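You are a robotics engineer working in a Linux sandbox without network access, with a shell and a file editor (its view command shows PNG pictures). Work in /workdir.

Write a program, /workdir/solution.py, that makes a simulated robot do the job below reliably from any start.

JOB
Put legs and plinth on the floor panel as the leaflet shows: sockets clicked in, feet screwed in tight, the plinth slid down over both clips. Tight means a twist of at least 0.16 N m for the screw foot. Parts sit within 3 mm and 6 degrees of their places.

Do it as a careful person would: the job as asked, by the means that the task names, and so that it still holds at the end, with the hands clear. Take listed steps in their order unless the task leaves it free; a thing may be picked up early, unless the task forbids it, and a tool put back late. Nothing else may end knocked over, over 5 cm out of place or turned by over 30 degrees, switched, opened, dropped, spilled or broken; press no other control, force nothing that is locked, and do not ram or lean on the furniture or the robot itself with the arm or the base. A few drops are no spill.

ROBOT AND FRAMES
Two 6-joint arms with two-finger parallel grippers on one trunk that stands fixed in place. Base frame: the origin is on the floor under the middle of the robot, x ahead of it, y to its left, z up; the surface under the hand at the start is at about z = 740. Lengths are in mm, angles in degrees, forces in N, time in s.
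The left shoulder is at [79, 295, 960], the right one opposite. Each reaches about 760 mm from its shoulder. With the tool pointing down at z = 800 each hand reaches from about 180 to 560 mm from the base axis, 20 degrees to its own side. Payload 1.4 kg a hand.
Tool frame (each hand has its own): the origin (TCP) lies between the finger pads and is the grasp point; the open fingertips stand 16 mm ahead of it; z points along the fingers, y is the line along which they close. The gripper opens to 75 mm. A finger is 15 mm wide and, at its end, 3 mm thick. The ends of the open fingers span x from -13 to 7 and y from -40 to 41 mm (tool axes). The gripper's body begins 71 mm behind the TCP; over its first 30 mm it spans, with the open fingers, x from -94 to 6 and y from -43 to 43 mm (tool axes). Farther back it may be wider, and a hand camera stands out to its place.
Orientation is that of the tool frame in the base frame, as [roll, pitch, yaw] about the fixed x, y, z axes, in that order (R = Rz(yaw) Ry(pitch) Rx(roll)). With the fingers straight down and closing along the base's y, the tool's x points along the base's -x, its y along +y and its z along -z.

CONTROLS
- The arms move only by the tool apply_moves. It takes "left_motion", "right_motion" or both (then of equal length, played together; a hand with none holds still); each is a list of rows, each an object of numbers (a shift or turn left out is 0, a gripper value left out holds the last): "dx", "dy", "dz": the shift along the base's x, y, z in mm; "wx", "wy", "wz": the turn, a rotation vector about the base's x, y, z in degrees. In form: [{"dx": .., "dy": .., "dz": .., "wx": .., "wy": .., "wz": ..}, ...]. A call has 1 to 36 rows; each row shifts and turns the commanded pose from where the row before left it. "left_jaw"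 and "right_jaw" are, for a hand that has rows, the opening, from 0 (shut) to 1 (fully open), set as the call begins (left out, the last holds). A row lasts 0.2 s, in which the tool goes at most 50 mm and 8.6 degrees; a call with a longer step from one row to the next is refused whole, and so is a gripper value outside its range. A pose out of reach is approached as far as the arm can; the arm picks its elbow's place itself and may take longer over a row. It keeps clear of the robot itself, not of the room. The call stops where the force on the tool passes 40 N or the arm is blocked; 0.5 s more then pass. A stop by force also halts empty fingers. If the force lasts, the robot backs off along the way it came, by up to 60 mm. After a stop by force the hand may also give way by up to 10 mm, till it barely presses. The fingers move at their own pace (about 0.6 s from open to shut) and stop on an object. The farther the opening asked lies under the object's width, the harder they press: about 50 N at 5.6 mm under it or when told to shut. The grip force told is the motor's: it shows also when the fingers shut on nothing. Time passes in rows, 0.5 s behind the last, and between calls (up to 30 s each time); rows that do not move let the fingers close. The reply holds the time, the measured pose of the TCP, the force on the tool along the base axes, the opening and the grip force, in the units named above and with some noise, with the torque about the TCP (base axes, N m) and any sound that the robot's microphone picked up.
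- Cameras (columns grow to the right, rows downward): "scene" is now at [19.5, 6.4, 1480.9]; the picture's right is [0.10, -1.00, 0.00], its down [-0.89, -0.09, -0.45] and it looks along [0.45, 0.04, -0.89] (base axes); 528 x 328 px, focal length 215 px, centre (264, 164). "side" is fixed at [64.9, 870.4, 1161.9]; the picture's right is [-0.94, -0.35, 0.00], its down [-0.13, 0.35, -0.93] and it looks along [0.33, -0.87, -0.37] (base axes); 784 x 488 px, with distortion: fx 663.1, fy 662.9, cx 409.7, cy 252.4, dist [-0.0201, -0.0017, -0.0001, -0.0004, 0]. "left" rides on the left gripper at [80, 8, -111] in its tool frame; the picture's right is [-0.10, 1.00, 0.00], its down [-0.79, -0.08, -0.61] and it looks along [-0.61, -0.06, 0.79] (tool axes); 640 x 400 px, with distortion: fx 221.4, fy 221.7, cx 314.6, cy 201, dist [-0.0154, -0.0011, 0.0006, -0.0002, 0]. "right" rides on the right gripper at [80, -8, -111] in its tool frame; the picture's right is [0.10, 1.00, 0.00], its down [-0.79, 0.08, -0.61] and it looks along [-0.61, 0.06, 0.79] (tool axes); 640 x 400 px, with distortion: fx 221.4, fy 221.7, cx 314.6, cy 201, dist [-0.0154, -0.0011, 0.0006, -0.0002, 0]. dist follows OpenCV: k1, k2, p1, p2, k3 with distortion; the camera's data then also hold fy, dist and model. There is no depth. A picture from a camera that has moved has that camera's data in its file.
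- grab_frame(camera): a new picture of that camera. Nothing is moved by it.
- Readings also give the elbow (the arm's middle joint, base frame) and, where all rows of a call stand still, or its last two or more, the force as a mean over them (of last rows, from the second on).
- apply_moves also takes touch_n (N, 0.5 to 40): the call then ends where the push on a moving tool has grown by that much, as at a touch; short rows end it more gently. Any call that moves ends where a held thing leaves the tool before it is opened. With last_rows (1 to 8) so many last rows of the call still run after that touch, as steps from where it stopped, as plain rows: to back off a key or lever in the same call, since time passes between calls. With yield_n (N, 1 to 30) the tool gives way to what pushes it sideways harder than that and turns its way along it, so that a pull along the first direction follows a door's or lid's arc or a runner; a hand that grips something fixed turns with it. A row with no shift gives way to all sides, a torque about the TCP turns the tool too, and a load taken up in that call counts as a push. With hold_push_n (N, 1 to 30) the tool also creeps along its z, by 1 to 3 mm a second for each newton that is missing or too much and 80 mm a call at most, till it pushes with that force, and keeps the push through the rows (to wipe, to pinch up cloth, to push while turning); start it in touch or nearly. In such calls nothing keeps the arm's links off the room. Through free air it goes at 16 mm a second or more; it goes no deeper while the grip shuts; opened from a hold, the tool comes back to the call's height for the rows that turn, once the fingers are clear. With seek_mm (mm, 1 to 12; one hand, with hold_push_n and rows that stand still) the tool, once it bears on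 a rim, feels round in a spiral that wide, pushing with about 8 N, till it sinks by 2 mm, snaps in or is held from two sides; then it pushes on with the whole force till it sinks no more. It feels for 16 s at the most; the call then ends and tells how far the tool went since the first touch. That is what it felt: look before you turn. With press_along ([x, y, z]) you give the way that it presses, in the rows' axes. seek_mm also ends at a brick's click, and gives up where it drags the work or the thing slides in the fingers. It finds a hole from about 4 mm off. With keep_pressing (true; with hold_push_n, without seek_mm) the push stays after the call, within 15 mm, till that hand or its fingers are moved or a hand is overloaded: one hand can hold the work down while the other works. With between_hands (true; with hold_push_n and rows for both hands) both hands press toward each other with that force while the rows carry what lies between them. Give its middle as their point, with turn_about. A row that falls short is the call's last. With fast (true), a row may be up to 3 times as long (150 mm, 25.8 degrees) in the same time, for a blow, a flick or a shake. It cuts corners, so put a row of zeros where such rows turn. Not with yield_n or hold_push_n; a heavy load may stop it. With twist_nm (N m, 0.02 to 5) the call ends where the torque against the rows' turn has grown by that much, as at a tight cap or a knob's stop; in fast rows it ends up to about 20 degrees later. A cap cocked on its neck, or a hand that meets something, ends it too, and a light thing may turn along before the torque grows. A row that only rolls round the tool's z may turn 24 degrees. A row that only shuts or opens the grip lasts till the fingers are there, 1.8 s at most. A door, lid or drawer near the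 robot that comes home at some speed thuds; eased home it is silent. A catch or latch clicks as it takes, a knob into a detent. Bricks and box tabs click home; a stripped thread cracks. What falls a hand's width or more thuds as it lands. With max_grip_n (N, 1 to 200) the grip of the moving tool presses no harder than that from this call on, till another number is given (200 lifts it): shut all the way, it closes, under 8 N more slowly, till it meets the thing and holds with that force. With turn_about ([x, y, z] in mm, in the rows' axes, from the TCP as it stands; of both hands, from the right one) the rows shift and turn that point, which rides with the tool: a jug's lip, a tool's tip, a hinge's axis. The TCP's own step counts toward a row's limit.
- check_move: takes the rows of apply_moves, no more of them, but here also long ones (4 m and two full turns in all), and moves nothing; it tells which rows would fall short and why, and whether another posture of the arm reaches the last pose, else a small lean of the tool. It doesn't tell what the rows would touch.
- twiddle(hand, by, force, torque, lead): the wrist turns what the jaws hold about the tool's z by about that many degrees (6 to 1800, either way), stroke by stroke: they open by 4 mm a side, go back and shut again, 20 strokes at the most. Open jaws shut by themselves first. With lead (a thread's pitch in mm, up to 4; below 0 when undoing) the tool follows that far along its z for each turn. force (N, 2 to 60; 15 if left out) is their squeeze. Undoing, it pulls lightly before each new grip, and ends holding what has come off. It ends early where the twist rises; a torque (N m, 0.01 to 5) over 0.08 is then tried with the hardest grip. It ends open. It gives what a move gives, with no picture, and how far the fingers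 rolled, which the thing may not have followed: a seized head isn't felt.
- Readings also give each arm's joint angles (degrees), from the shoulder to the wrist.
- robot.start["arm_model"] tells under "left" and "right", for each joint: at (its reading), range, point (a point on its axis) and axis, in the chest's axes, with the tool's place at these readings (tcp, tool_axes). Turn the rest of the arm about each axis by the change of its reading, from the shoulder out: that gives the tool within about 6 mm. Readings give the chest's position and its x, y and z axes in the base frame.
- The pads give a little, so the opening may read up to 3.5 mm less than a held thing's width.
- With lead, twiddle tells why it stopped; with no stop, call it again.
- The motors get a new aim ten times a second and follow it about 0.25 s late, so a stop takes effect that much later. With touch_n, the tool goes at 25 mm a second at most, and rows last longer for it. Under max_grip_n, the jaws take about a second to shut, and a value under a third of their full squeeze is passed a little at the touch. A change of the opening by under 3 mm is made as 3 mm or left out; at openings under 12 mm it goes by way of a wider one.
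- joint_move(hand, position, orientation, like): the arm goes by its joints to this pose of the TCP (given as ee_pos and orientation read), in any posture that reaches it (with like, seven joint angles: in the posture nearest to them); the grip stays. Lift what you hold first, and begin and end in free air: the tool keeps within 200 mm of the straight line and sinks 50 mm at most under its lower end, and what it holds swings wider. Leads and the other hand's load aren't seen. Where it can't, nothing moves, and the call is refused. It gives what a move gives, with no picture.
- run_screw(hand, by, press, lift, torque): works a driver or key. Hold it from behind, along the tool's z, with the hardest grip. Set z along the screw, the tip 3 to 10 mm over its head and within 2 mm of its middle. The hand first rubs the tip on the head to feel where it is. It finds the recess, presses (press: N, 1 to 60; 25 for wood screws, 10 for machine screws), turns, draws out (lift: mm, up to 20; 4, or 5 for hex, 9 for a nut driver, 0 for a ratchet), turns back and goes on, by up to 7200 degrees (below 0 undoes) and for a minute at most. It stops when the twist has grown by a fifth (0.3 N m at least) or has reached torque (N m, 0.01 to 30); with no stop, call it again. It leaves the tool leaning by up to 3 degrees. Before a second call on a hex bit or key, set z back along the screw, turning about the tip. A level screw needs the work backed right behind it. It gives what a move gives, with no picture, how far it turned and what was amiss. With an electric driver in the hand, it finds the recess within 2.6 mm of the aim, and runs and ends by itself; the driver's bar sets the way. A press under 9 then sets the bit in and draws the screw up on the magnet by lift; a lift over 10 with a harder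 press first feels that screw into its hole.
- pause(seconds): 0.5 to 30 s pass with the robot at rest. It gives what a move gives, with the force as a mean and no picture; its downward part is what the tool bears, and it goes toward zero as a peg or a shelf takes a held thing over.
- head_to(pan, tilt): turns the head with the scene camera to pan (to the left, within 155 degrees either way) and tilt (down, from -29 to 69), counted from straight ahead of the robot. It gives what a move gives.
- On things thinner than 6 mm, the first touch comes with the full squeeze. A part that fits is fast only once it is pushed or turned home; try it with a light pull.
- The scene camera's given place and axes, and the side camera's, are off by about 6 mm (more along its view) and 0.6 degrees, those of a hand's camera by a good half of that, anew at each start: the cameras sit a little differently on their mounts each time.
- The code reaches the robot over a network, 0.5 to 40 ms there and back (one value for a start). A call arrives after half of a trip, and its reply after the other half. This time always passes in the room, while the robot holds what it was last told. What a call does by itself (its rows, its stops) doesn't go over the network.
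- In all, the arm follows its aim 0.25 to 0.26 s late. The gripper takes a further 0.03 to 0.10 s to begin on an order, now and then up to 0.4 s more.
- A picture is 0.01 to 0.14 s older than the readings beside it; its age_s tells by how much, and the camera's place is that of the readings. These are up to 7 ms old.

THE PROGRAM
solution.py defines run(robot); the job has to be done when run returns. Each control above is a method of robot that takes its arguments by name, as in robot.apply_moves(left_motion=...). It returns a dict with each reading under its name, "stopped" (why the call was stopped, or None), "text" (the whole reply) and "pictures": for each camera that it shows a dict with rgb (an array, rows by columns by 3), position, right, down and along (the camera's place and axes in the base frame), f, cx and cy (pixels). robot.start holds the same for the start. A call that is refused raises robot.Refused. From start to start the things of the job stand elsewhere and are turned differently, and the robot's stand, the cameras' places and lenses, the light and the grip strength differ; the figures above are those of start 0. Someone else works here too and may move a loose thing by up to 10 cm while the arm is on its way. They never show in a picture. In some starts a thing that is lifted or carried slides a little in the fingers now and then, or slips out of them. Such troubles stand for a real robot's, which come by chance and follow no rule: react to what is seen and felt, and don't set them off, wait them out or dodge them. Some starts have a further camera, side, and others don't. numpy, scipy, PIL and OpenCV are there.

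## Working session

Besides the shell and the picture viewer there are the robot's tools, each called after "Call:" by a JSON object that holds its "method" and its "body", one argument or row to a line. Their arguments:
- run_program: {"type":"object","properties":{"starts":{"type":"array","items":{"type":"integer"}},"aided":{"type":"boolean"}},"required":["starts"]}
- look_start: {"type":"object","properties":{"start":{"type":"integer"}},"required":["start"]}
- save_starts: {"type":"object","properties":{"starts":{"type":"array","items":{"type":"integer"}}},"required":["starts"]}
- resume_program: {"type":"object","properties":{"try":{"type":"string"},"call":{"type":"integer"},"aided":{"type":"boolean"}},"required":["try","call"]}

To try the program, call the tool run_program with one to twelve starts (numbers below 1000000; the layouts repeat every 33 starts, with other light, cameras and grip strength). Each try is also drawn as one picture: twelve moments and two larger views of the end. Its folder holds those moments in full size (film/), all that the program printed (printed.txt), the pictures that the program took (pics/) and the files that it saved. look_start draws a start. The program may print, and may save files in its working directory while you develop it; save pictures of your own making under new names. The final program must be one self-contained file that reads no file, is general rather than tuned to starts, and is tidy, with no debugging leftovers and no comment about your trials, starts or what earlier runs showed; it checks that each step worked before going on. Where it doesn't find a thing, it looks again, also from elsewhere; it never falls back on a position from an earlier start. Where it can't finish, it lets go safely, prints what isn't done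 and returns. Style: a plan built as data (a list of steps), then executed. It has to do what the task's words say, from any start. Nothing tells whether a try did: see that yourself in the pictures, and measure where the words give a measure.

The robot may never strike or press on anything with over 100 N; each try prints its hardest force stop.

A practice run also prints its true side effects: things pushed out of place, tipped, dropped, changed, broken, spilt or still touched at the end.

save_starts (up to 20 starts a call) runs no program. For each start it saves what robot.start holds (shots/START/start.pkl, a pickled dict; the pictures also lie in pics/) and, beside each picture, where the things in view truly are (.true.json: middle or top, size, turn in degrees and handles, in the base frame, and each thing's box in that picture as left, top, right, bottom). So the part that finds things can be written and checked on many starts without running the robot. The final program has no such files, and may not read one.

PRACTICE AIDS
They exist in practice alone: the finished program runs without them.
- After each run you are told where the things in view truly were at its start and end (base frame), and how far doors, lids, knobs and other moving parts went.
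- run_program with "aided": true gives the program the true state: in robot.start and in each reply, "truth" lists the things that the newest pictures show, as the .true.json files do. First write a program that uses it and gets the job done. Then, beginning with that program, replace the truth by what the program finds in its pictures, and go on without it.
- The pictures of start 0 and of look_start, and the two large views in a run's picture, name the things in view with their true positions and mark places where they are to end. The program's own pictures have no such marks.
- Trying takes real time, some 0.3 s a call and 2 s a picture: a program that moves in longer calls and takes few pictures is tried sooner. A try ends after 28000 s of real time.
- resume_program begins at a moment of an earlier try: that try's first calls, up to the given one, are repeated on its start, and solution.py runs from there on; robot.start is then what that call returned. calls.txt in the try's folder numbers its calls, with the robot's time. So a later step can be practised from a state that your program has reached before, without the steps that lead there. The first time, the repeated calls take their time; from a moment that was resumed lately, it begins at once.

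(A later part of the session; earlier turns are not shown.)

```bash
cd /workdir && cat src/30_vision.py src/40_arm.py
```

```text
# ---------------------------------------------------------------- vision

VIEW_SLACK = 1.0  # px by which pictures from different postures are likely to disagree
CHANCE_SUPPORT = 0.25


def sample(image, pixels):
    """Bilinear values of an image at an array of pixel places."""
    flat = pixels.reshape(-1, 2).astype(np.float32)
    count = len(flat)
    flat = np.resize(flat, (count // 1024 + 1, 1024, 2))
    values = cv2.remap(image, flat, None, cv2.INTER_LINEAR, borderMode=cv2.BORDER_REPLICATE)
    return values.reshape(-1, *image.shape[2:])[:count].reshape(*pixels.shape[:-1], *image.shape[2:])


class View:
    """One picture with its camera, and the things that stand in the way of its view."""

    def __init__(self, picture):
        self.image = cv2.GaussianBlur(picture["rgb"].astype(np.float32), (0, 0), 0.6)
        self.focal = np.array([picture["f"], picture.get("fy", picture["f"])])
        self.centre = np.array([picture["cx"], picture["cy"]])
        self.radial = np.array(picture.get("dist", (0, 0)))[:2]
        self.skew = np.array(picture.get("dist", (0, 0, 0, 0)))[2:4]
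        left, _, right = np.linalg.svd(np.array([picture[k] for k in ("right", "down", "along")]).T)
        self.stated = pose(picture["position"], left @ right)
        self.camera = self.stated
        self.covers = []

    def project(self, points):
        local = (points - self.camera[:3, 3]) @ self.camera[:3, :3]
        flat = np.clip(local[..., :2] / np.maximum(local[..., 2:], 1.0), -3, 3)
        square = (flat ** 2).sum(-1, keepdims=True)
        bent = flat * (1 + self.radial[0] * square + self.radial[1] * square ** 2)
        bent += 2 * flat * (flat @ self.skew[::-1])[..., None] + square * self.skew[::-1]
        return bent * self.focal + self.centre

    def inside(self, pixels, border=3):
        size = np.array(self.image.shape[1::-1])
        return ((pixels > border) & (pixels < size - 1 - border)).all(-1)

    def hidden(self, points, others=()):
        hidden = np.zeros(len(points), bool)
        for shape, place in [*self.covers, *others]:
            back = inverse(place)
            hidden |= shape.hides(carry(back, points), carry(back, self.camera[:3, 3]), 1.0)
        return hidden

    def open_edges(self, shape, place, others=()):
        """Indices of the shape's edge points that this picture should show."""
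        chosen = shape.edges_from(carry(inverse(place), self.camera[:3, 3]))
        points = carry(place, shape.points[chosen])
        shown = self.inside(self.project(points))
        return chosen[shown][~self.hidden(points[shown], others)]

    def match_edges(self, shape, place, chosen, reach, shift):
        """For edge points, drawn with a shift (px): the offset to the picture's nearest edge, its strength (0 to 1),
        how the offset changes with a step of the pose and with the shift, and the points' weights."""
        points = carry(place, shape.points[chosen])
        pixels = self.project(points)
        along = self.project(points + shape.tangents[chosen] @ place[:3, :3].T) - pixels
        weights = np.minimum(1, np.linalg.norm(along, axis=1) * shape.lengths[chosen] / 3)
        along = unit(along)
        across = along[:, ::-1] * (1, -1)
        offsets = np.arange(-reach - 1, reach + 1.1, 0.5)
        grid = (pixels + shift)[:, None] + offsets[:, None] * across[:, None]
        profile = sum(sample(self.image, grid + s * along[:, None]) for s in (-1.5, 0, 1.5)) / 3
        slope = np.linalg.norm(profile[:, 2:] - profile[:, :-2], axis=2)
        level = profile[:, 1:-1].mean(2)
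        slope, left, right, offsets = slope[:, 1:-1], slope[:, :-2], slope[:, 2:], offsets[2:-2]
        strength = slope ** 2 / (slope ** 2 + (3 + 0.07 * level[:, 1:-1]) ** 2)
        strength *= (slope >= left) & (slope > right)
        best = (np.arange(len(points)), (strength * np.exp(-0.7 * (offsets / reach) ** 2)).argmax(1))
        bend = np.maximum(2 * slope[best] - left[best] - right[best], 1e-3)
        found = offsets[best[1]] + np.clip(0.25 * (right[best] - left[best]) / bend, -0.25, 0.25)
        push = np.stack([((self.project(points + axis) - pixels) * across).sum(1) for axis in np.eye(3)], 1)
        jacobian = np.c_[push, np.radians(np.cross(points - place[:3, 3], push))]
        return found, strength[best], jacobian, across, weights


@dataclass
class Fit:
    """support: the share of the edges in view that are matched; seen: how many these are."""

    place: np.ndarray
    support: float
    information: np.ndarray
    seen: float

    def evidence(self, usual):
        """The support, where edges that are hidden, of the usual amount, count as chance matches."""
        return CHANCE_SUPPORT + (self.support - CHANCE_SUPPORT) * min(self.seen / usual, 1.3)


def doubt(slack, frame=np.eye(4), lever=(0, 0, 0)):
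    """Covariance of a pose that is off by so many mm and degrees (two numbers or six) in a frame's axes.

    lever: from the point that it turns about to its origin."""
    axes = np.kron(np.eye(2), frame[:3, :3])
    axes[:3, 3:] = np.radians(np.cross(frame[:3, :3].T, lever)).T
    return axes * np.repeat(slack, 6 // len(slack)) ** 2.0 @ axes.T


def fit_edges(shape, start, views, slack=(10, 10), reaches=(6, 5, 4, 3, 2, 2), others=(), anchor=None, edges=None):
    """Move a shape till its edges lie on those in the pictures.

    slack: how far it is likely to lie from anchor or start (see doubt), or a covariance."""
    anchor = start if anchor is None else anchor
    prior = np.eye(6 + 2 * len(views)) / (VIEW_SLACK if len(views) > 1 else 0.01) ** 2
    prior[:6, :6] = np.linalg.inv(slack if np.ndim(slack) == 2 else doubt(slack))
    place, shifts = start, np.zeros((len(views), 2))
    for index, reach in enumerate(reaches):
        if index % 3 == 0:
            shown = edges or [view.open_edges(shape, place, others) for view in views]
        matches = [view.match_edges(shape, place, some, reach, shift)
                   for view, some, shift in zip(views, shown, shifts) if len(some)]
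        if not matches:
            return Fit(start, 0.0, np.zeros((6, 6)), 0.0)
        found, strength, jacobian, across, weights = (np.concatenate(m) for m in zip(*matches))
        owners = np.repeat(np.eye(len(views)), [len(some) for some in shown], axis=0)
        jacobian = np.c_[jacobian, (owners[..., None] * across[:, None]).reshape(len(found), -1)]
        step, pull = np.zeros(len(prior)), prior @ np.r_[step_to(place, anchor), -shifts.ravel()]
        for scale in (0.5, 0.3, 0.2):
            miss = (found - jacobian @ step) / (scale * reach)
            trust = weights * strength / (1 + miss ** 2) ** 1.5
            information = jacobian.T * trust @ jacobian
            step = np.linalg.solve(information + prior, jacobian.T @ (trust * found) + pull)
        place, shifts = nudged(place, step[:6]), shifts + step[6:].reshape(-1, 2)
    support = weights @ (strength * np.exp(-((found - jacobian @ step) / 0.8) ** 2)) / weights.sum()
    return Fit(place, support, information[:6, :6], weights.sum())


def locate(shape, guess, views, covariance, others=(), tries=30):
    """The best of many fits that start from all about a guess."""
    weight = np.linalg.inv(covariance)
    edges = [view.open_edges(shape, guess, others) for view in views]
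    steps = np.random.default_rng(0).multivariate_normal(np.zeros(6), covariance, tries)
    fits = [fit_edges(shape, start, views, covariance, (5, 4, 3, 2), anchor=guess, edges=edges)
            for start in [guess, *nudged(guess, steps)]]
    usual = max(fits[0].seen, 30)

    def merit(fit):
        step = step_to(guess, fit.place)
        return fit.evidence(usual) - 0.004 * step @ weight @ step

    fits = sorted(fits, key=merit)[-3:]
    return max((fit_edges(shape, f.place, views, covariance, (3, 2, 2, 2), others, guess) for f in fits), key=merit)


def scatter_search(score, start, covariance, count=400, rounds=4, keep=5):
    """Poses about start that score best, by ever narrower random draws about the best so far."""
    random = np.random.default_rng(0)
    steps = np.zeros((1, 6))
    for level in range(rounds):
        draws = random.multivariate_normal(np.zeros(6), covariance * 0.25 ** level, count)
        steps = np.r_[steps, steps[np.arange(count) % len(steps)] + draws]
        steps = steps[np.argsort(-score(nudged(start, steps)))[:max(keep, count // 12 // 2 ** level)]]
    return nudged(start, steps[:keep])
# ---------------------------------------------------------------- moving an arm

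FULL_OPENING = 75.0
ROW_KEYS = ("dx", "dy", "dz", "wx", "wy", "wz")


class Setback(Exception):
    """Something didn't go as planned; another look and another go may mend it."""


class Flaw(Setback):
    """A part is seen to sit wrongly; all else is as it was."""


class Stopped(Setback):
    """The robot ended a move early."""


def rows_needed(a, b, mm, degrees):
    step = step_to(a, b)
    return max(1, math.ceil(np.linalg.norm(step[:3]) / mm), math.ceil(np.linalg.norm(step[3:]) / degrees))


def between(a, b, count):
    """Poses on the straight way from a (left out) to b."""
    return nudged(a, np.outer(np.arange(1, count + 1) / count, step_to(a, b)))


def eased(start, path):
    """The path with a gentle start and end, and a moment at rest."""
    path = np.r_[[start], path]
    count = len(path) - 1
    times = [0.3, *np.arange(0.9, count - 0.9), count - 0.55, count - 0.15, count, count]
    return np.array([np.interp(times, range(count + 1), column) for column in path.T]).T


class Arm:
    """One arm. joints is where it has got to, aim where it was last told to go."""

    def __init__(self, robot, name, side):
        self.robot, self.name, self.side, self.sounds = robot, name, side, []
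        self.note(robot.start)
        stated_camera = View(robot.start["pictures"][name]).stated
        self.build = Build(side, inverse(read_pose(side, self.joints)) @ stated_camera)
        self.aim, self.astray = self.joints, False  # astray: since a stop, the aim is only roughly known
        self.white = None  # the panel's colour in its camera

    def note(self, reply):
        def value(key):
            return np.array(reply[f"{self.name}_{key}"], float)

        axes = Rotation.from_euler("xyz", value("orientation"), True).as_matrix()
        self.joints = read_joints(self.side, pose(value("ee_pos"), axes))
        self.opening, self.force, self.torque = float(value("opening")), value("force"), value("torque")
        self.sounds += [reply["heard"]] if reply.get("heard") else []
        self.reply = reply

    @property
    def tool(self):
        return self.build.tool(self.joints)

    @property
    def aimed(self):
        return self.build.tool(self.aim)

    def distance_to(self, tool):
        return np.linalg.norm(tool[:3, 3] - self.tool[:3, 3])

    def play(self, path, opening=None, **options):
        """Send the aim through a list of joint readings, one to a row."""
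        if joint_room(np.array(path)).min() < -12:
            raise Setback(f"the {self.name} arm can't reach that far")
        if opening is not None:
            options[f"{self.name}_jaw"] = float(np.clip(opening / FULL_OPENING, 0, 1))
        for first in range(0, len(path), 36):
            piece = np.clip(path[first:first + 36], JOINT_LOW - 0.5, JOINT_HIGH + 0.5)
            poses = read_pose(self.side, np.r_[[self.aim], piece])
            rows = []
            for a, b in zip(poses, poses[1:]):
                count = rows_needed(a, b, *np.multiply((48, 8.3), 3 if options.get("fast") else 1))
                rows += [dict(zip(ROW_KEYS, (step_to(a, b) / count).round(4).tolist()))] * count
            for start in range(0, len(rows), 36):
                self.note(self.robot.apply_moves(**{f"{self.name}_motion": rows[start:start + 36]}, **options))
                if self.reply["stopped"] or "out of reach" in self.reply["text"]:
                    self.aim, self.astray = self.joints, True
                    raise Stopped(f"the {self.name} arm was stopped: {self.reply['stopped'] or 'out of reach'}")
            self.aim = piece[-1]

    def renew_aim(self):
        """In free air, give the robot the aim as a pose, not as a step."""
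        tool = read_pose(self.side, self.aim)
        angles = Rotation.from_matrix(tool[:3, :3]).as_euler("xyz", True)
        with contextlib.suppress(self.robot.Refused):
            self.note(self.robot.joint_move(hand=self.name, position=tool[:3, 3].tolist(), orientation=angles.tolist(),
                                            like=np.insert(self.aim, 2, 0).tolist()))
            self.astray = bool(self.reply["stopped"])

    def straight(self, goal, mm=25, degrees=6):
        """The path on which the aim goes straight to a tool pose."""
        return self.build.joints(between(self.aimed, goal, rows_needed(self.aimed, goal, mm, degrees)))

    def line(self, goal, mm=25, degrees=6, **options):
        self.play(eased(self.aim, self.straight(goal, mm, degrees)), **options)

    def settle(self, goal, tolerance=1.0, tries=3):
        """In free air, take out what sag and friction have left between the tool and its goal."""
        for _ in range(tries):
            if np.linalg.norm(step_to(self.tool, goal) * (1, 1, 0.5, 1, 1, 1)) < tolerance:
                break
            self.play([self.aim + self.build.joints(goal) - self.joints])

    def relax(self):
        """Take all push off the tool."""
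        self.play(np.linspace(self.aim, self.joints, 2 + int(np.abs(self.aim - self.joints).max() / 2.5))[1:])
        self.play([self.joints])

    def set_fingers(self, opening, **options):
        self.play([self.aim], opening, **options)

    def look(self):
        view = View(self.robot.grab_frame(camera=self.name)["pictures"][self.name])
        view.joints = read_joints(self.side, view.stated @ inverse(self.build.stated_mount))
        view.arm, view.opening = self, self.opening
        self.joints = view.joints
        return self.place_camera(view)

    def place_camera(self, view):
        view.camera = self.build.camera(view.joints)
        view.tool = self.build.tool(view.joints)
        view.covers = [(hand_shape(round(view.opening)), view.tool)]
        return view
```

```bash
cd /workdir && cat src/45_room.py src/50_calibration.py
```

```text
# ---------------------------------------------------------------- keeping clear

FAR = 40.0
BASE_PLATE = Shape([box((-200, 160), (-445, 445), (600, 882))], spacing=500)
LEAFLET = Shape([np.r_[box((-12, 200), (-227, 227), (0,)), box((153, 200), (-227, 227), (270,))]], spacing=500)
TRAY_CLUTTER_Z = 766.0


@functools.cache
def hand_points(opening):
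    """Points on the fingertips, and on the rest of the hand."""
    tips = np.concatenate(both_fingers(surface_points(FINGER_TIP, 7), opening))
    finger = np.r_[surface_points(FINGER, 14), surface_points(FINGER_BACK, 16)]
    rest = [*both_fingers(finger[finger[:, 2] < -12], opening),
            surface_points(PALM, 26), surface_points(CAMERA_STALK, 22)]
    return tips, np.concatenate(rest)


def gaps(points, obstacles):
    """For each cloud of points (n x m x 3), how near it comes to the obstacles."""
    flat = points.reshape(-1, 3)
    least = np.full(len(flat), FAR * 2)
    for shape, place in obstacles:
        corners = carry(place, shape.corners)
        near = np.arange(len(flat))
        for axis in (2, 0, 1):
            values = flat[near, axis]
            near = near[(values > corners[:, axis].min() - FAR * 2) & (values < corners[:, axis].max() + FAR * 2)]
        for first in range(0, len(near), 5000):
            some = near[first:first + 5000]
            least[some] = np.minimum(least[some], shape.distance(carry(inverse(place), flat[some])))
    return least.reshape(points.shape[:-1]).min(-1)


def clearance(arm, joints, opening, obstacles):
    """How far the fingertips, and how far hand and forearm, keep from table and obstacles."""
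    tools, places = arm.build.links(joints)
    _, elbow, knuckle, wrist = places.swapaxes(0, 1)
    tips, rest = (carry(tools, points) for points in hand_points(round(opening)))
    links = np.stack([wrist, wrist + 45 * tools[:, :3, 2], knuckle, (2 * knuckle + elbow) / 3], 1)
    tip_gap = np.minimum(gaps(tips, obstacles), tips[..., 2].min(1) - TABLE_Z + 2)
    over_tray = rest[..., 2].min(1) - TRAY_Z
    rest_gap = np.minimum(gaps(rest, obstacles), np.maximum(over_tray - 8.5, over_tray / 3))
    link_gap = np.minimum(gaps(links, obstacles), links[..., 2].min(1) - TRAY_CLUTTER_Z) - 42
    return np.minimum(tip_gap, FAR), np.minimum(np.minimum(rest_gap, link_gap), FAR - 5)


def lifted(arm, joints, level):
    """Joints that bring the tool up to a level: straight up while it reaches, then by the shoulder."""
    tool = arm.build.tool(joints)
    rise = max(0.0, level - tool[2, 3])
    for share in (1, 0.75, 0.5, 0.25, 0):
        result = arm.build.joints(raised(tool, rise * share))
        if joint_room(result) > 2:
            break
    lever = np.hypot(tool[0, 3] - 80, tool[1, 3] - 300 * arm.side)
    return result - np.degrees(rise * (1 - share) / lever) * np.eye(6)[1]


def joint_path(arm, stops, mm=36, degrees=7):
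    """Rows from one set of joint readings to the next, in none of which the tool goes farther than that."""
    path = []
    for a, b in zip(stops, stops[1:]):
        poses = arm.build.tool(np.linspace(a, b, 7))
        steps = np.array([step_to(p, q) for p, q in zip(poses, poses[1:])])
        count = 6 * (np.linalg.norm(steps.reshape(-1, 2, 3), axis=2) / (mm, degrees)).max()
        path += list(np.linspace(a, b, math.ceil(count) + 1)[1:])
    return np.array(path or [stops[-1]])


def route(arm, goal, obstacles, opening, load=None, margin=18):
    """A path of joint readings to the goal, as low as it can go clear of everything."""
    options = []
    for level in (0, 830, 860, 890, 920, 950, 980, 1020):
        stops = [arm.aim, lifted(arm, arm.aim, level), lifted(arm, goal, level), goal]
        path = np.r_[[arm.aim], joint_path(arm, stops, 14, 4)]
        room = np.minimum(*clearance(arm, path, opening, obstacles))
        if load is not None:
            points = carry(arm.build.tool(path), load)
            room = np.minimum(room, np.minimum(gaps(points, obstacles), points[..., 2].min(1) - TRAY_CLUTTER_Z))
        places = arm.build.tool(path)[:, :3, 3]
        aside = np.linalg.norm(places[:, None, :2] - places[[0, -1], :2], axis=2)
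        wanted = np.minimum(margin, (room[[0, -1]] - 2 + 0.3 * aside).min(1))
        options.append(((room - wanted).min(), level, stops))
        if options[-1][0] >= 0:
            break
    return eased(arm.aim, joint_path(arm, max(options)[2]))


def travel(arm, goal, obstacles, opening=FULL_OPENING):
    """Take an empty hand to the goal's joint readings."""
    arm.play(route(arm, goal, obstacles, max(opening, arm.opening)), opening)
    if arm.astray:
        arm.renew_aim()


def body_of(arm):
    """An arm as obstacles to the other."""
    tools, places = arm.build.links(arm.joints)
    cube = box(*[(-36, 36)] * 3)
    limbs = [np.r_[cube + a, cube + b] for a, b in itertools.pairwise([*places[0, 1:], carry(tools[0], (-44, 0, -120))])]
    return [(hand_shape(round(arm.opening)), tools[0]), (Shape([CAMERA_STALK], spacing=500), tools[0]),
            (Shape(limbs, spacing=500), pose())]


def viewpoints(arm, marks, obstacles, count, facing=UP, pool=0.25, seed=0, screens=()):
    """Postures from which the hand's camera sees marks on a face well. Of the best share, the most unlike."""
    x, y, _ = marks.mean(0)
    low, high = (max(235, x - 300), y - 300, 890, -80, -20, -35), (max(300, x + 40), y + 300, 1000, 80, 45, 35)
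    draws = np.random.default_rng(seed).uniform(low, high, (4000, 6))
    joints = arm.build.joints(np.array([shifted(pointing(*d[3:]), d[:3]) for d in draws if d[1] * arm.side > -100]))
    joints = joints[(joint_room(joints) > 6) & (joints[:, 1] > -28)]  # folded up further, it is in its own way
    joints = joints[np.minimum(*clearance(arm, joints, FULL_OPENING, obstacles)) >= 30]
    merits = []
    for tool in arm.build.tool(joints):
        camera = tool @ arm.build.mount
        local = carry(inverse(camera), marks)
        shown = (np.abs(local[:, :2]) < local[:, 2:] * (1.25, 0.8)).all(1)
        shown &= ~hand_shape(75).hides(carry(inverse(tool), marks), arm.build.mount[:3, 3], 3)
        for shape, place in screens:
            shown &= ~shape.hides(carry(inverse(place), marks), carry(inverse(place), camera[:3, 3]), 3)
        merits.append(shown @ ((camera[:3, 3] - marks) @ facing / np.linalg.norm(local, axis=1) ** 1.3))
    joints = joints[np.argsort(merits)[::-1][:max(10, int(len(joints) * pool))]]
    chosen = list(joints[:1])
    while 0 < len(chosen) < count:
        chosen.append(joints[np.linalg.norm(joints[:, None] - chosen, axis=2).min(1).argmax()])
    ordered = [arm.aim]
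    while chosen:
        ordered.append(chosen.pop(int(np.linalg.norm(chosen - ordered[-1], axis=1).argmin())))
    return ordered[1:]
# ---------------------------------------------------------------- the panel as a yardstick


def outline_of(*corners):
    """Points along the sides of a rectangle, and the directions that lead out of it there."""
    a, b = np.array(corners, float), np.roll(corners, 1, axis=0)
    points = np.concatenate([a + (b - a) * share for share in np.linspace(0.05, 0.95, 9)])
    return points, np.tile(unit((a + b) / 2 - a.mean(0)), (9, 1))


PANEL_OUTLINE = outline_of((149.5, 149.5, 0), (-149.5, 149.5, 0), (-149.5, -149.5, 0), (149.5, -149.5, 0))
LEAFLET_OUTLINE = outline_of((0, 215, 0), (0, -215, 0), (165, -215, 262), (165, 215, 262))
PANEL_MARKS = np.r_[HOLES, PANEL_OUTLINE[0].reshape(9, 4, 3)[::2].reshape(-1, 3)]


def brightness(view, points):
    """Logarithm of the blue value, in which the white panel stands out most from wood."""
    pixels = view.project(points)
    return np.where(view.inside(pixels), np.log(sample(view.image, pixels)[..., 2] + 5), np.nan)


def outline_score(view, places, outline=PANEL_OUTLINE):
    """For many poses of a white board: how much paler the picture is just inside the outline than outside."""
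    border, outward = outline
    outside = brightness(view, carry(places, border + 20 * outward))
    score = 0
    for inset in (4, 14):
        contrast = brightness(view, carry(places, border - inset * outward)) - outside
        score = score + np.nan_to_num(np.clip(contrast, -0.1, 0.2)).mean(-1) / 0.4
    return score


def level_poses(xs, ys, z, yaws):
    spots = box(xs, ys, (z,))
    return np.concatenate([shifted(np.tile(yawed(yaw), (len(spots), 1, 1)), spots) for yaw in yaws])


def hole_score(view, places):
    """For one or many panel poses: how dark the picture is where they have the holes."""
    around = brightness(view, carry(places, (HOLES[:, None] + ring(11, 0, 6)).reshape(-1, 3)))
    around = np.sort(around.reshape(*around.shape[:-1], len(HOLES), 6))[..., 1]
    return np.nan_to_num(np.clip(around - brightness(view, carry(places, HOLES)), 0, 0.4)).mean(-1) / 0.4


def find_panel(view):
    """The panel's pose in the head camera's picture, but for quarter turns."""
    places = level_poses(range(260, 700, 10), range(-260, 270, 10), PANEL_Z, range(-45, 45, 5))
    scores = outline_score(view, places)
    fits = [fit_edges(PANEL, places[k], [view], (10, 10, 0.1, 0.1, 0.1, 5), (3, 3, 2)) for k in np.argsort(-scores)[:5]]
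    best = max(fits, key=lambda fit: fit.support)
    return best.place if scores.max() > 0.45 and best.support > 0.25 else None


def find_leaflet(view, panel):
    """The pose of the leaflet, which stands behind the panel, in the head camera's picture."""
    x, y, _ = panel[:3, 3]
    places = level_poses(x + np.arange(190, 500, 8), y + np.arange(-260, 261, 8), TABLE_Z, range(-30, 31, 3))
    scores = outline_score(view, places, LEAFLET_OUTLINE)
    return places[scores.argmax()] if scores.max() > 0.3 else None


def see_panel(shape, panel, views, others):
    """The panel's pose as pictures have it, or as it was if they show too little. None: it isn't about there."""
    for spread, tries in ((1, 12), (3, 40)):
        fit = locate(shape, panel, views, doubt((3 * spread, 3 * spread, 2, 0.4, 0.4, spread)), others, tries)
        if fit.support > 0.55:
            break
    if fit.support > 0.42 and fit.seen > 20:
        return fit.place
    return panel if fit.seen < 200 else None


def seek_panel(shape, panel, views):
    """The panel's pose after it has been moved by a hand's width or two."""
    steps = box(range(-130, 131, 10), range(-130, 131, 10), range(-36, 37, 4))
    places = nudged(panel, np.insert(steps, [2, 2, 2], 0, axis=1))
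    return see_panel(shape, places[sum(outline_score(view, places) for view in views).argmax()], views, [])


class Calibration:
    """Finds both arms' errors, and the panel's place, from hand pictures of the panel."""

    def __init__(self, arms, panel):
        self.arms, self.first_panel, self.sightings = arms, panel, []
        self.spread = np.r_[Build.SPREAD, Build.SPREAD, 8, 8, 2]
        self.values = np.zeros(len(self.spread))
        self.covariance = np.diag(self.spread ** 2)
        self.random = np.random.default_rng(0)

    def unpack(self, values):
        x, y, yaw = values[-3:]
        builds = {arm: arm.build.with_errors(errors) for arm, errors in zip(self.arms, np.split(values[:-3], 2))}
        return builds, nudged(self.first_panel, np.array([x, y, 0, 0, 0, yaw]))

    @property
    def panel(self):
        return self.unpack(self.values)[1]

    def sight(self, view):
        """Fit the panel in a hand picture, from wherever the errors not yet known may have put it."""
        draws = map(self.unpack, self.random.multivariate_normal(self.values, self.covariance, 60))
        steps = [step_to(self.panel, view.camera @ inverse(builds[view.arm].camera(view.joints)) @ panel)
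                 for builds, panel in draws]
        covariance = 2 * np.cov(np.transpose(steps)) + np.diag([3, 3, 3, 0.5, 0.5, 0.5]) ** 2
        options = []
        for quarter in map(yawed, range(0, 360, 360 if self.sightings else 90)):
            starts = scatter_search(lambda places: outline_score(view, places) + hole_score(view, places),
                                    self.panel @ quarter, covariance, 800)
            for start in starts[::2]:
                fit = fit_edges(PANEL, start, [view], (20, 6), (6, 4, 3, 2, 2, 2))
                options.append((fit.support + hole_score(view, fit.place), len(options), fit, quarter))
        merit, _, fit, quarter = max(options)
        if fit.support < 0.5 or fit.seen < 80 or merit < (0.9 if self.sightings else 1.3):
            return None
        self.first_panel = self.first_panel @ quarter
        return fit

    def add(self, view):
        fit = self.sight(view)
        if fit:
            spread = np.linalg.inv(fit.information + 1e-3 * np.eye(6)) + np.diag([0.3] * 3 + [0.08] * 3) ** 2
            self.sightings.append((view, view.camera, fit.place, np.linalg.cholesky(np.linalg.inv(spread)).T))
            self.solve()
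        return fit

    def misfit(self, values):
        builds, panel = self.unpack(values)
        misses = [weight @ step_to(place, camera @ inverse(builds[view.arm].camera(view.joints)) @ panel)
                  for view, camera, place, weight in self.sightings]
        return np.concatenate([*misses, values / self.spread])

    def solve(self):
        result = least_squares(self.misfit, self.values, loss="cauchy", f_scale=3, x_scale=self.spread, max_nfev=8)
        self.values, self.covariance = result.x, np.linalg.inv(result.jac.T @ result.jac)
        for arm, build in self.unpack(self.values)[0].items():
            arm.build = build
```

```bash
cd /workdir && cat src/55_finding.py src/60_grasps.py
```

```text
# ---------------------------------------------------------------- finding loose parts


def soft(value, width):
    return np.clip(0.5 + value / width, 0, 1)


def panel_white(views, panel):
    points = carry(panel, box(range(-120, 121, 20), range(-120, 121, 20), (0,)))
    values = [sample(v.image, v.project(points))[v.inside(v.project(points)) & ~v.hidden(points)] for v in views]
    return np.median(np.concatenate(values), axis=0)


def colour_maps(view):
    """How much each pixel has each kind's colour (0 to 255), and where the hand isn't in the way."""
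    if not hasattr(view, "maps"):
        red, green, blue = np.moveaxis(np.log((view.image + 8) / (view.arm.white + 8)), 2, 0)
        blueness = cv2.GaussianBlur(blue - red, (0, 0), 1.0)
        neutral = soft(blueness + 0.17 - 0.06 * np.minimum(green + 0.8, 0), 0.12) * soft(0.3 - blueness, 0.15)
        free = np.ones(green.shape, np.float32)
        shape, tool = view.covers[0]
        for solid in shape.solids:
            cv2.fillConvexPoly(free, cv2.convexHull(view.project(carry(tool, solid)).round().astype(np.int32)), 0)
        maps = {
            "dark": neutral * soft(-0.85 - green, 0.3),
            "grey": neutral * soft(-0.25 - green, 0.15) * (0.5 + 0.5 * soft(green + 1.2, 0.3)),
            "blue": soft(blueness - 0.1, 0.12) * soft(-0.4 - green, 0.2),
            "orange": soft(red - green - 0.45, 0.15) * soft(-blueness - 0.7, 0.25),
            "free": cv2.erode(free, np.ones((7, 7), np.uint8), borderValue=0),
        }
        view.maps = {name: (255 * values).astype(np.uint8) for name, values in maps.items()}
    return view.maps


def colour_at(view, colour, points):
    """The colour's value at points, and the weight that each value deserves."""
    maps, pixels = colour_maps(view), view.project(points)
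    return sample(maps[colour], pixels) / 255, sample(maps["free"], pixels) / 255 * view.inside(pixels)


def colour_peaks(colour, views, leaflet):
    """Spots over the table that have the colour from all sides, the strongest first."""
    axes = np.arange(180, leaflet[0, 3] + 20, 7), np.arange(-640, 660, 7), np.arange(TABLE_Z + 7, 850, 14)
    points = np.stack(np.meshgrid(*axes, indexing="ij"), -1)
    total, weight = np.zeros(points.shape[:3]), np.full(points.shape[:3], 0.15)
    for view in views:
        value, free = colour_at(view, colour, points)
        sight = points - view.camera[:3, 3]
        free *= (300 / np.linalg.norm(sight, axis=-1)) ** 2
        misled = view.hidden((points + 3 * sight)[value > 0.2], [(LEAFLET, leaflet), (BASE_PLATE, pose())])
        free[value > 0.2] *= np.where(misled, 0.1, 1)
        total, weight = total + value * free, weight + free
    filled = ndimage.gaussian_filter((total / weight) ** 3, (1.3, 1.3, 0.5))
    column = filled.max(2)
    peaks = np.argwhere((column == ndimage.maximum_filter(column, 7)) & (column > 0.1))
    peaks = sorted(map(tuple, peaks), key=lambda peak: -column[peak])
    return [points[peak][filled[peak].argmax()] for peak in peaks]


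def best_views(kind, views, point, others=()):
    """The nearest views that show what lies about a point."""
    reach, count = (90, 9) if kind is PLINTHS else (18, 5)
    around = point + prism(reach, -8, 8, 5)
    merits = [np.mean(colour_at(view, "free", around)[1] * ~view.hidden(around, others)) ** 1.5
              / np.linalg.norm(view.camera[:3, 3] - point) for view in views]
    return [views[k] for k in np.argsort(merits)[::-1][:count] if merits[k] > 0]


def contour_score(kind, places, views, band):
    """For many poses: how well the kind's colour lies just inside the outline and not outside."""
    shape = kind.shape
    points, first, second = (a[::3] for a in (shape.points, shape.first, shape.second))
    total, weight = np.zeros(len(places)), np.full(len(places), 3.0)
    for view in views:
        eyes = carry(inverse(places), [view.camera[:3, 3]])[:, 0]
        facing = [eyes @ normals.T > (points * normals).sum(1) for normals in (first, second)]
        which, edge = np.nonzero(facing[0] ^ facing[1])
        outward = unit(np.cross(points[edge] - eyes[which], shape.tangents[::3][edge]))
        outward *= band * np.sign((outward * (first + second)[edge]).sum(1))[:, None]
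        pairs = carry(places[which], np.stack([points[edge] - 0.7 * outward, points[edge] + outward], 1))
        values, free = colour_at(view, kind.colour, pairs)
        free = free.min(1) * shape.lengths[::3][edge]
        total += np.bincount(which, free * (values[:, 0] - 0.6 * values[:, 1]), len(places))
        weight += np.bincount(which, 0.8 * free + 0.2 * shape.lengths[::3][edge], len(places))
    return total / weight


def lowest(kind, places):
    return carry(places, kind.shape.corners)[..., 2].min(-1)


def resting_poses(kind, spot, count):
    """Random poses in which a part of the kind could rest about a spot."""
    random = np.random.default_rng(0)
    shares, least, greatest = np.array(kind.rests, float).T
    rest = random.choice(len(shares), count, p=shares / shares.sum())
    spin = random.choice((0, 180), count) if kind is PLINTHS else random.uniform(0, 360, count)
    angles = np.c_[random.uniform(0, 360, count), random.uniform(least[rest], greatest[rest]), spin]
    places = np.tile(np.eye(4), (count, 1, 1))
    places[:, :3, :3] = Rotation.from_euler("ZXZ", angles, True).as_matrix()
    reach = np.ptp(kind.shape.corners, axis=0) / 5
    places[:, :3, 3] = spot - places[:, :3, :3] @ kind.middle
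    places[:, :3, 3] += (places[:, :3, :3] @ random.normal(0, reach, (count, 3))[..., None])[..., 0]
    places[:, 2, 3] += random.choice((TABLE_Z, TRAY_Z, TRAY_Z, PANEL_Z), count) - lowest(kind, places)
    return places


def rail_evidence(place, views, others):
    """Above zero if the plinth's dark rails show where this pose has them, below if blue board does."""
    rails = box((-115, -95, 95, 115), (-7,), (27, 36, 45))
    total, weight = 0.0, 2.0
    for view in views:
        frontal = unit(view.camera[:3, 3] - carry(place, rails)) @ -place[:3, 1]
        (on, free), (beside, also_free) = (colour_at(view, "blue", carry(place, points)) for points in
                                           (rails, rails * (0.62, 0, 1)))
        trust = np.maximum(frontal - 0.15, 0) * free * also_free * beside * ~view.hidden(carry(place, rails), others)
        total, weight = total + trust @ (beside - on - 0.25), weight + trust.sum()
    return total / weight


def tab_evidence(place, views, others):
    """Above zero if a clip's tab shows where this pose has it, below if something else does."""
    tab = np.r_[box((-8, -4, 0, 4, 8), (TAB_END - 1.5,), (3, 7, 11)), box((-1.5, 1.5), (25, 28, 31), (7,))]
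    total = 0.0
    for view in views:
        points = carry(place, tab)
        value, free = colour_at(view, "orange", points)
        eye = carry(inverse(place), view.camera[:3, 3])
        apart = ~CLIP_RING.hides(2 * tab - eye, eye, 1.5) & ~view.hidden(points, others)
        total += (free * apart) @ (value - 0.4)
    return total / len(tab) / math.sqrt(len(views))


def turned_alikes(kind, place, views, others):
    """Poses that differ from this one by a turn about the part's axis, which its outline hardly shows."""
    yaws = {SOCKETS: (45, 90, 135), TUBES: (-20, 20)}.get(kind, ())
    if kind is CLIPS:
        evidence = np.array([tab_evidence(place @ yawed(yaw), views, others) for yaw in range(0, 360, 8)])
        peaks = np.flatnonzero(evidence == ndimage.maximum_filter1d(evidence, 5, mode="wrap"))
        yaws = 8 * peaks[np.argsort(-evidence[peaks])[:3]]
    return [place @ yawed(yaw) for yaw in yaws]


def look_alikes(kind, place, views, others):
    """Other poses of a part that fill about the same room as this one."""
    flips = {TUBES: [(180, 0, 0)], PLINTHS: [(180, 0, 0), (0, 180, 0), (0, 0, 180)]}.get(kind, ())
    centre = pose((0, BOARD / 2 * (kind is PLINTHS), kind.middle[2]))
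    flipped = [place @ centre @ pose(rotation=flip) @ inverse(centre) for flip in flips]
    return flipped + turned_alikes(kind, place, views, others)


def likeliest(kind, fits, views, others, favour=0.0):
    """The best of some fits of look-alikes, with a favour to the first."""
    usual = max(30, *(fit.seen for fit in fits))

    def merit(fit):
        value = fit.evidence(usual) + favour * (fit is fits[0])
        if kind is PLINTHS:
            outward = np.sign(fit.place[1, 3]) * fit.place[1, 2]  # the way that it is likely to have fallen
            value += rail_evidence(fit.place, views, others) - 0.1 * (fit.place[2, 2] < -0.5) + 0.03 * outward
        return value + (0.5 * tab_evidence(fit.place, views, others) if kind is CLIPS else 0)

    return max(fits, key=merit)


def fit_near(kind, spot, views, others):
    """The best fit of a part of the kind about a spot, and its merit by edges and colour."""
    views = best_views(kind, views, spot, others)
    size = np.ptp(kind.shape.corners, axis=0).max()
    random = np.random.default_rng(0)
    places = resting_poses(kind, spot, 1200)
    for level, keep in enumerate((40, 20, 10, 6)):
        scores = contour_score(kind, places, views, size / 12 * 0.75 ** level + 1)
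        scores -= np.clip(np.abs(lowest(kind, places) - TRAY_Z) - 11, 0, None) / 40
        places = places[np.argsort(-scores)[:keep]]
        if scores.max() < 0.2:
            return places[0], 0.0
        if keep > 6:
            steps = random.normal(0, np.repeat([size / 16 + 1, 700 / size], 3) * 0.55 ** level, (400, 6))
            centred = places[np.arange(400) % keep] @ pose(kind.middle)
            places = np.r_[places, nudged(centred, steps) @ pose(-kind.middle)]

    def merit(fit):
        return fit.support + contour_score(kind, fit.place[None], views, 3)[0] + 0.12 * (kind is PLINTHS)

    def fitted(starts, reaches):
        return [fit_edges(kind.shape, start, views, (8, 12), reaches, others) for start in starts]

    best = max(fitted(places, (5, 4, 3, 3)), key=merit)
    if kind is PLINTHS:
        best = max(fitted([best.place @ pose((x, 0, 0)) for x in range(-48, 49, 8)], (4, 3, 2)), key=merit)
    best = likeliest(kind, fitted([best.place, *look_alikes(kind, best.place, views, others)], (4, 3, 3)), views, others)
    best, = fitted([best.place], (3, 2, 2))
    return best.place, merit(best)


def overlap(kind, place, obstacles):
    """The share of a part's edges that would lie inside other things."""
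    points = carry(place, kind.shape.points[::4])
    return np.mean(gaps(points[:, None], obstacles) < 0.5)


def find_parts(wanted, views, panel, leaflet, known):
    """(merit, part) for loose parts apart from the known things, at most so many of each kind as wanted says."""
    known = [(LEAFLET, leaflet), *known]
    found, sure, lacking = [], list(known), dict(wanted)
    for colour in ("dark", "blue", "orange", "grey"):
        kinds = [kind for kind in wanted if kind.colour == colour]
        spots = colour_peaks(colour, views, leaflet) if kinds else ()
        unexplained = (spot for spot in spots if gaps(spot[None, None], sure)[0] > 3)
        for spot in itertools.islice(unexplained, 2 * sum(wanted[kind] for kind in kinds) + 4):
            fits = [(kind, *fit_near(kind, spot, views, [(PANEL, panel), *sure])) for kind in kinds]
            found += [(merit, Part(kind, place)) for kind, place, merit in fits]
            kind, place, merit = max(fits, key=lambda fit: fit[2])
            if merit > 1.05:
                sure.append((kind.shape, place))
                lacking[kind] -= 1
            if all(lacking[kind] <= 0 for kind in kinds):
                break
    chosen = []
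    for merit, part in sorted(found, key=lambda entry: -entry[0]):
        taken = [*known, *((other.kind.shape, other.place) for _, other in chosen)]
        needed = sum(other.kind is part.kind for _, other in chosen) < wanted[part.kind]
        if merit > 0.45 and needed and overlap(part.kind, part.place, taken) < 0.1:
            chosen.append((merit, part))
    return chosen
# ---------------------------------------------------------------- choosing grasps

PICK_LIFT = 35
REGRASP_COST = 6.0


@dataclass(eq=False)
class Grasps:
    """Tool poses in a part's frame, the part's width between the fingers, and what speaks against each."""

    tools: np.ndarray
    widths: np.ndarray
    costs: np.ndarray


@dataclass
class Site:
    """A pose of a part, how far it has to be free to rise from there, and whether it is to be pressed there."""

    place: np.ndarray
    lift: float = PICK_LIFT
    pressed: bool = False


def opening_for(width):
    return min(FULL_OPENING, width + 20)


def grasps_at(point, width, ahead, yaws, pitches, cost=0.0, corner=0):
    """Grasps that have a point that far ahead of the TCP; leaning, they rise by the fingertip's corner."""
    return [(pose(point + UP * corner * abs(math.sin(math.radians(pitch)))) @ pointing(yaw, pitch) @ pose((0, 0, -ahead)),
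             width, cost + min(abs(pitch - 5), 75) / 30) for yaw in yaws for pitch in pitches]


def tab_cost(tool):
    """What speaks against a grasp on a clip's ring: a finger that would brush the tab, or a tab out of sight."""
    tips = np.concatenate([hand_points(opening)[0] for opening in (42, 52, 62)])
    if CLIP_TAB.distance(carry(tool, tips)).min() < 4:
        return np.inf
    eye = np.array([80.0, 0, -111])
    hidden = hand_shape(42).hides(carry(inverse(tool), CLIP_TAB.corners), eye, 1)
    hidden |= TUBE.hides(CLIP_TAB.corners + UP * 20, carry(tool, eye) + UP * 20, 1)
    return 2.5 * hidden.mean()


@functools.cache
def grasps_on(kind):
    leans, all_round = range(-30, 71, 5), range(0, 360, 15)
    if kind is SOCKETS:
        entries = grasps_at(UP * (PLATE + 3), 38, 16, range(30, 360, 60), leans, corner=6)
        entries += grasps_at(UP * 18, 38, 10, range(30, 360, 60), range(-90, 121, 10), cost=3)
    elif kind is TUBES:
        entries = grasps_at(UP * 66, 33, 6, all_round, range(-170, 181, 10))
        entries += grasps_at(UP * 36, 33, 6, all_round, range(-165, 181, 15), cost=1)
        entries += grasps_at(UP * 82, 33, 11, all_round, range(40, 71, 5), cost=3)
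        entries += grasps_at(UP * 26, 33, 11, all_round, range(110, 141, 5), cost=3)
    elif kind is CLIPS:
        leans = [*range(-30, 40, 5), *range(40, 53, 2), 55, 60, 65]
        entries = [(tool, width, cost + tab_cost(tool))
                   for tool, width, cost in grasps_at(UP * 3, 42, 16, range(0, 360, 10), leans, corner=5)]
        entries += grasps_at(np.array([0, 8, 3]), 58, 16, (0, 180), leans, cost=3, corner=5)
    elif kind is FEET:
        entries = grasps_at(UP * (FOOT_HEIGHT - DISC), 54, 16, all_round, leans, corner=5)
        entries += grasps_at(UP * (FOOT_HEIGHT - DISC / 2), 54, 8, all_round, range(-165, 181, 15), cost=3)
    else:
        entries = [entry for x in range(-60, 61, 20) for entry in
                   grasps_at(np.array([x, BOARD / 2, 80]), BOARD, 0, (0, 180), range(-40, 61, 5), cost=abs(x) / 12)]
        entries += [entry for x in (-105, 105) for yaw, sign in ((90, 1), (270, -1)) for entry in
                    grasps_at(np.array([x, -4.5, 36]), 29, 16, (yaw,), sign * np.arange(40, 91, 5), cost=4)]
    tools, widths, costs = map(np.array, zip(*entries))
    free = np.isfinite(costs)
    for width in np.unique(widths):
        for opening in (width + 7, opening_for(width)):
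            tips, rest = (gaps(carry(tools, points), [(kind.shape, pose())]) for points in hand_points(round(opening)))
            free &= (widths != width) | ((tips > 0) & (rest > 2))
    return Grasps(tools[free], widths[free], costs[free])


def hover_of(tools, lift):
    return raised(tools, lift) @ pose((0, 0, -30))


def approach_joints(arm, tools, lift):
    return [arm.build.joints(t) for t in (tools, raised(tools, lift), hover_of(tools, lift))]


def lag_under(arm, joints, point, force):
    """How far the tool trails its aim as it presses down on a point."""
    aim = joints + arm.build.strain(joints, point, -UP * force)
    return np.linalg.norm(arm.build.tool(aim)[:3, 3] - arm.build.tool(joints)[:3, 3]) + 4 * max(0, -joint_room(aim))


def reach_costs(arm, tools, site):
    """How awkward it is for the arm to come down to each of these tool poses (inf: it can't)."""
    costs = np.full(len(tools), np.inf)
    distance = np.hypot(tools[:, 0, 3] - 60, tools[:, 1, 3] - 300 * arm.side)
    some = (tools[:, 2, 2] < 0.1) & (np.abs(tools[:, 2, 1]) < 0.88) & (distance < 780)
    stages = approach_joints(arm, tools[some], site.lift)
    joints, room = stages[0], np.min([joint_room(joints) for joints in stages], axis=0)
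    awkward = ((joints[:, 4] - 90) / 60) ** 2 + (joints[:, 5] / 110) ** 2 + 12 / np.maximum(room, 1)
    awkward += np.maximum(50 - joints[:, 2], 0) / 15 + np.maximum(distance[some] - 430, 0) / 60
    for k in np.flatnonzero((room > 4) & site.pressed):
        awkward[k] += (lag_under(arm, joints[k], site.place[:3, 3], 30) / 95) ** 4
    costs[some] = np.where(room > 4, awkward, np.inf)
    return costs


def crowding(arm, tools, widths, lift, obstacles):
    """What the nearness of other things adds to the cost of each tool pose (inf: the hand would touch)."""
    costs = np.zeros(len(tools))
    for width in np.unique(widths):
        some = widths == width
        stages = approach_joints(arm, tools[some], lift)
        tips, rest = np.min([clearance(arm, stages[0], width, obstacles),
                             *(clearance(arm, joints, opening_for(width), obstacles) for joints in stages)], axis=0)
        costs[some] = np.where((tips > 0.5) & (rest > 1), 6 / np.maximum(tips + 2, 1) + 25 / np.maximum(rest, 1), np.inf)
    return costs


@dataclass
class Move:
    """The first hop of a part's way: who takes it how, and where to. last: that is where it is to end."""

    cost: float
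    arm: Arm
    grasp: np.ndarray
    width: float
    goal: np.ndarray
    last: bool
    scoop: "Scoop" = None


def cheapest_chain(costs, own, ends):
    """Hops (site, grasp, site) from site 0 to one of the sites 1 to ends, by a table of site and grasp costs."""
    reached, chains = np.r_[0, np.full(len(costs) - 1, np.inf)], [[]] * len(costs)
    best = np.inf, []
    for hop in range(3):
        leaving = reached[:, None] + costs
        origins = leaving.argmin(0)
        arriving = leaving.min(0) + own + REGRASP_COST * (hop > 0) + costs
        chains = [chains[origins[grasp]] + [(origins[grasp], grasp, site)] for site, grasp in enumerate(arriving.argmin(1))]
        reached = arriving.min(1)
        end = 1 + reached[1:ends + 1].argmin()
        if reached[end] < best[0]:
            best = reached[end], chains[end]
        reached[:ends + 1] = np.inf
    return best


def best_move(arms, grasps, sites, ends, obstacles, holder=None):
    """The sites are: where the part is, then so many ends, then where it may be set down between.

    holder: the arm that has the part in the last of the grasps already."""
    size, hope = len(grasps.costs), 1.5  # hope: the crowding that is assumed till it has been worked out
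    own = np.tile(grasps.costs, 2)
    costs = hope + np.array([np.concatenate([reach_costs(arm, site.place @ grasps.tools, site) for arm in arms])
                             for site in sites], np.float32)
    known = ~np.isfinite(costs)
    if holder:
        costs[0], known[0] = np.inf, True
        costs[0, (arms.index(holder) + 1) * size - 1] = 0
    for _ in range(400):
        total, chain = cheapest_chain(costs, own, ends)
        if not chain:
            return None
        if all(known[a, grasp] and known[b, grasp] for a, grasp, b in chain):
            _, grasp, site = chain[0]
            return Move(total, arms[grasp // size], grasps.tools[grasp % size], grasps.widths[grasp % size],
                        sites[site].place, site <= ends)
        for a, grasp, b in chain:
            first = grasp // size * size
            for site in (a, b):
                ranks = np.where(known[site], np.inf, costs[a] + costs[b] + own)[first:first + size]
                some = np.argsort(ranks)[:min(np.isfinite(ranks).sum(), 150 if site == 0 else 30)]
                costs[site, first + some] += crowding(arms[grasp // size], sites[site].place @ grasps.tools[some],
                                                      grasps.widths[some], sites[site].lift, obstacles) - hope
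                known[site, first + some] = True
    return None
```

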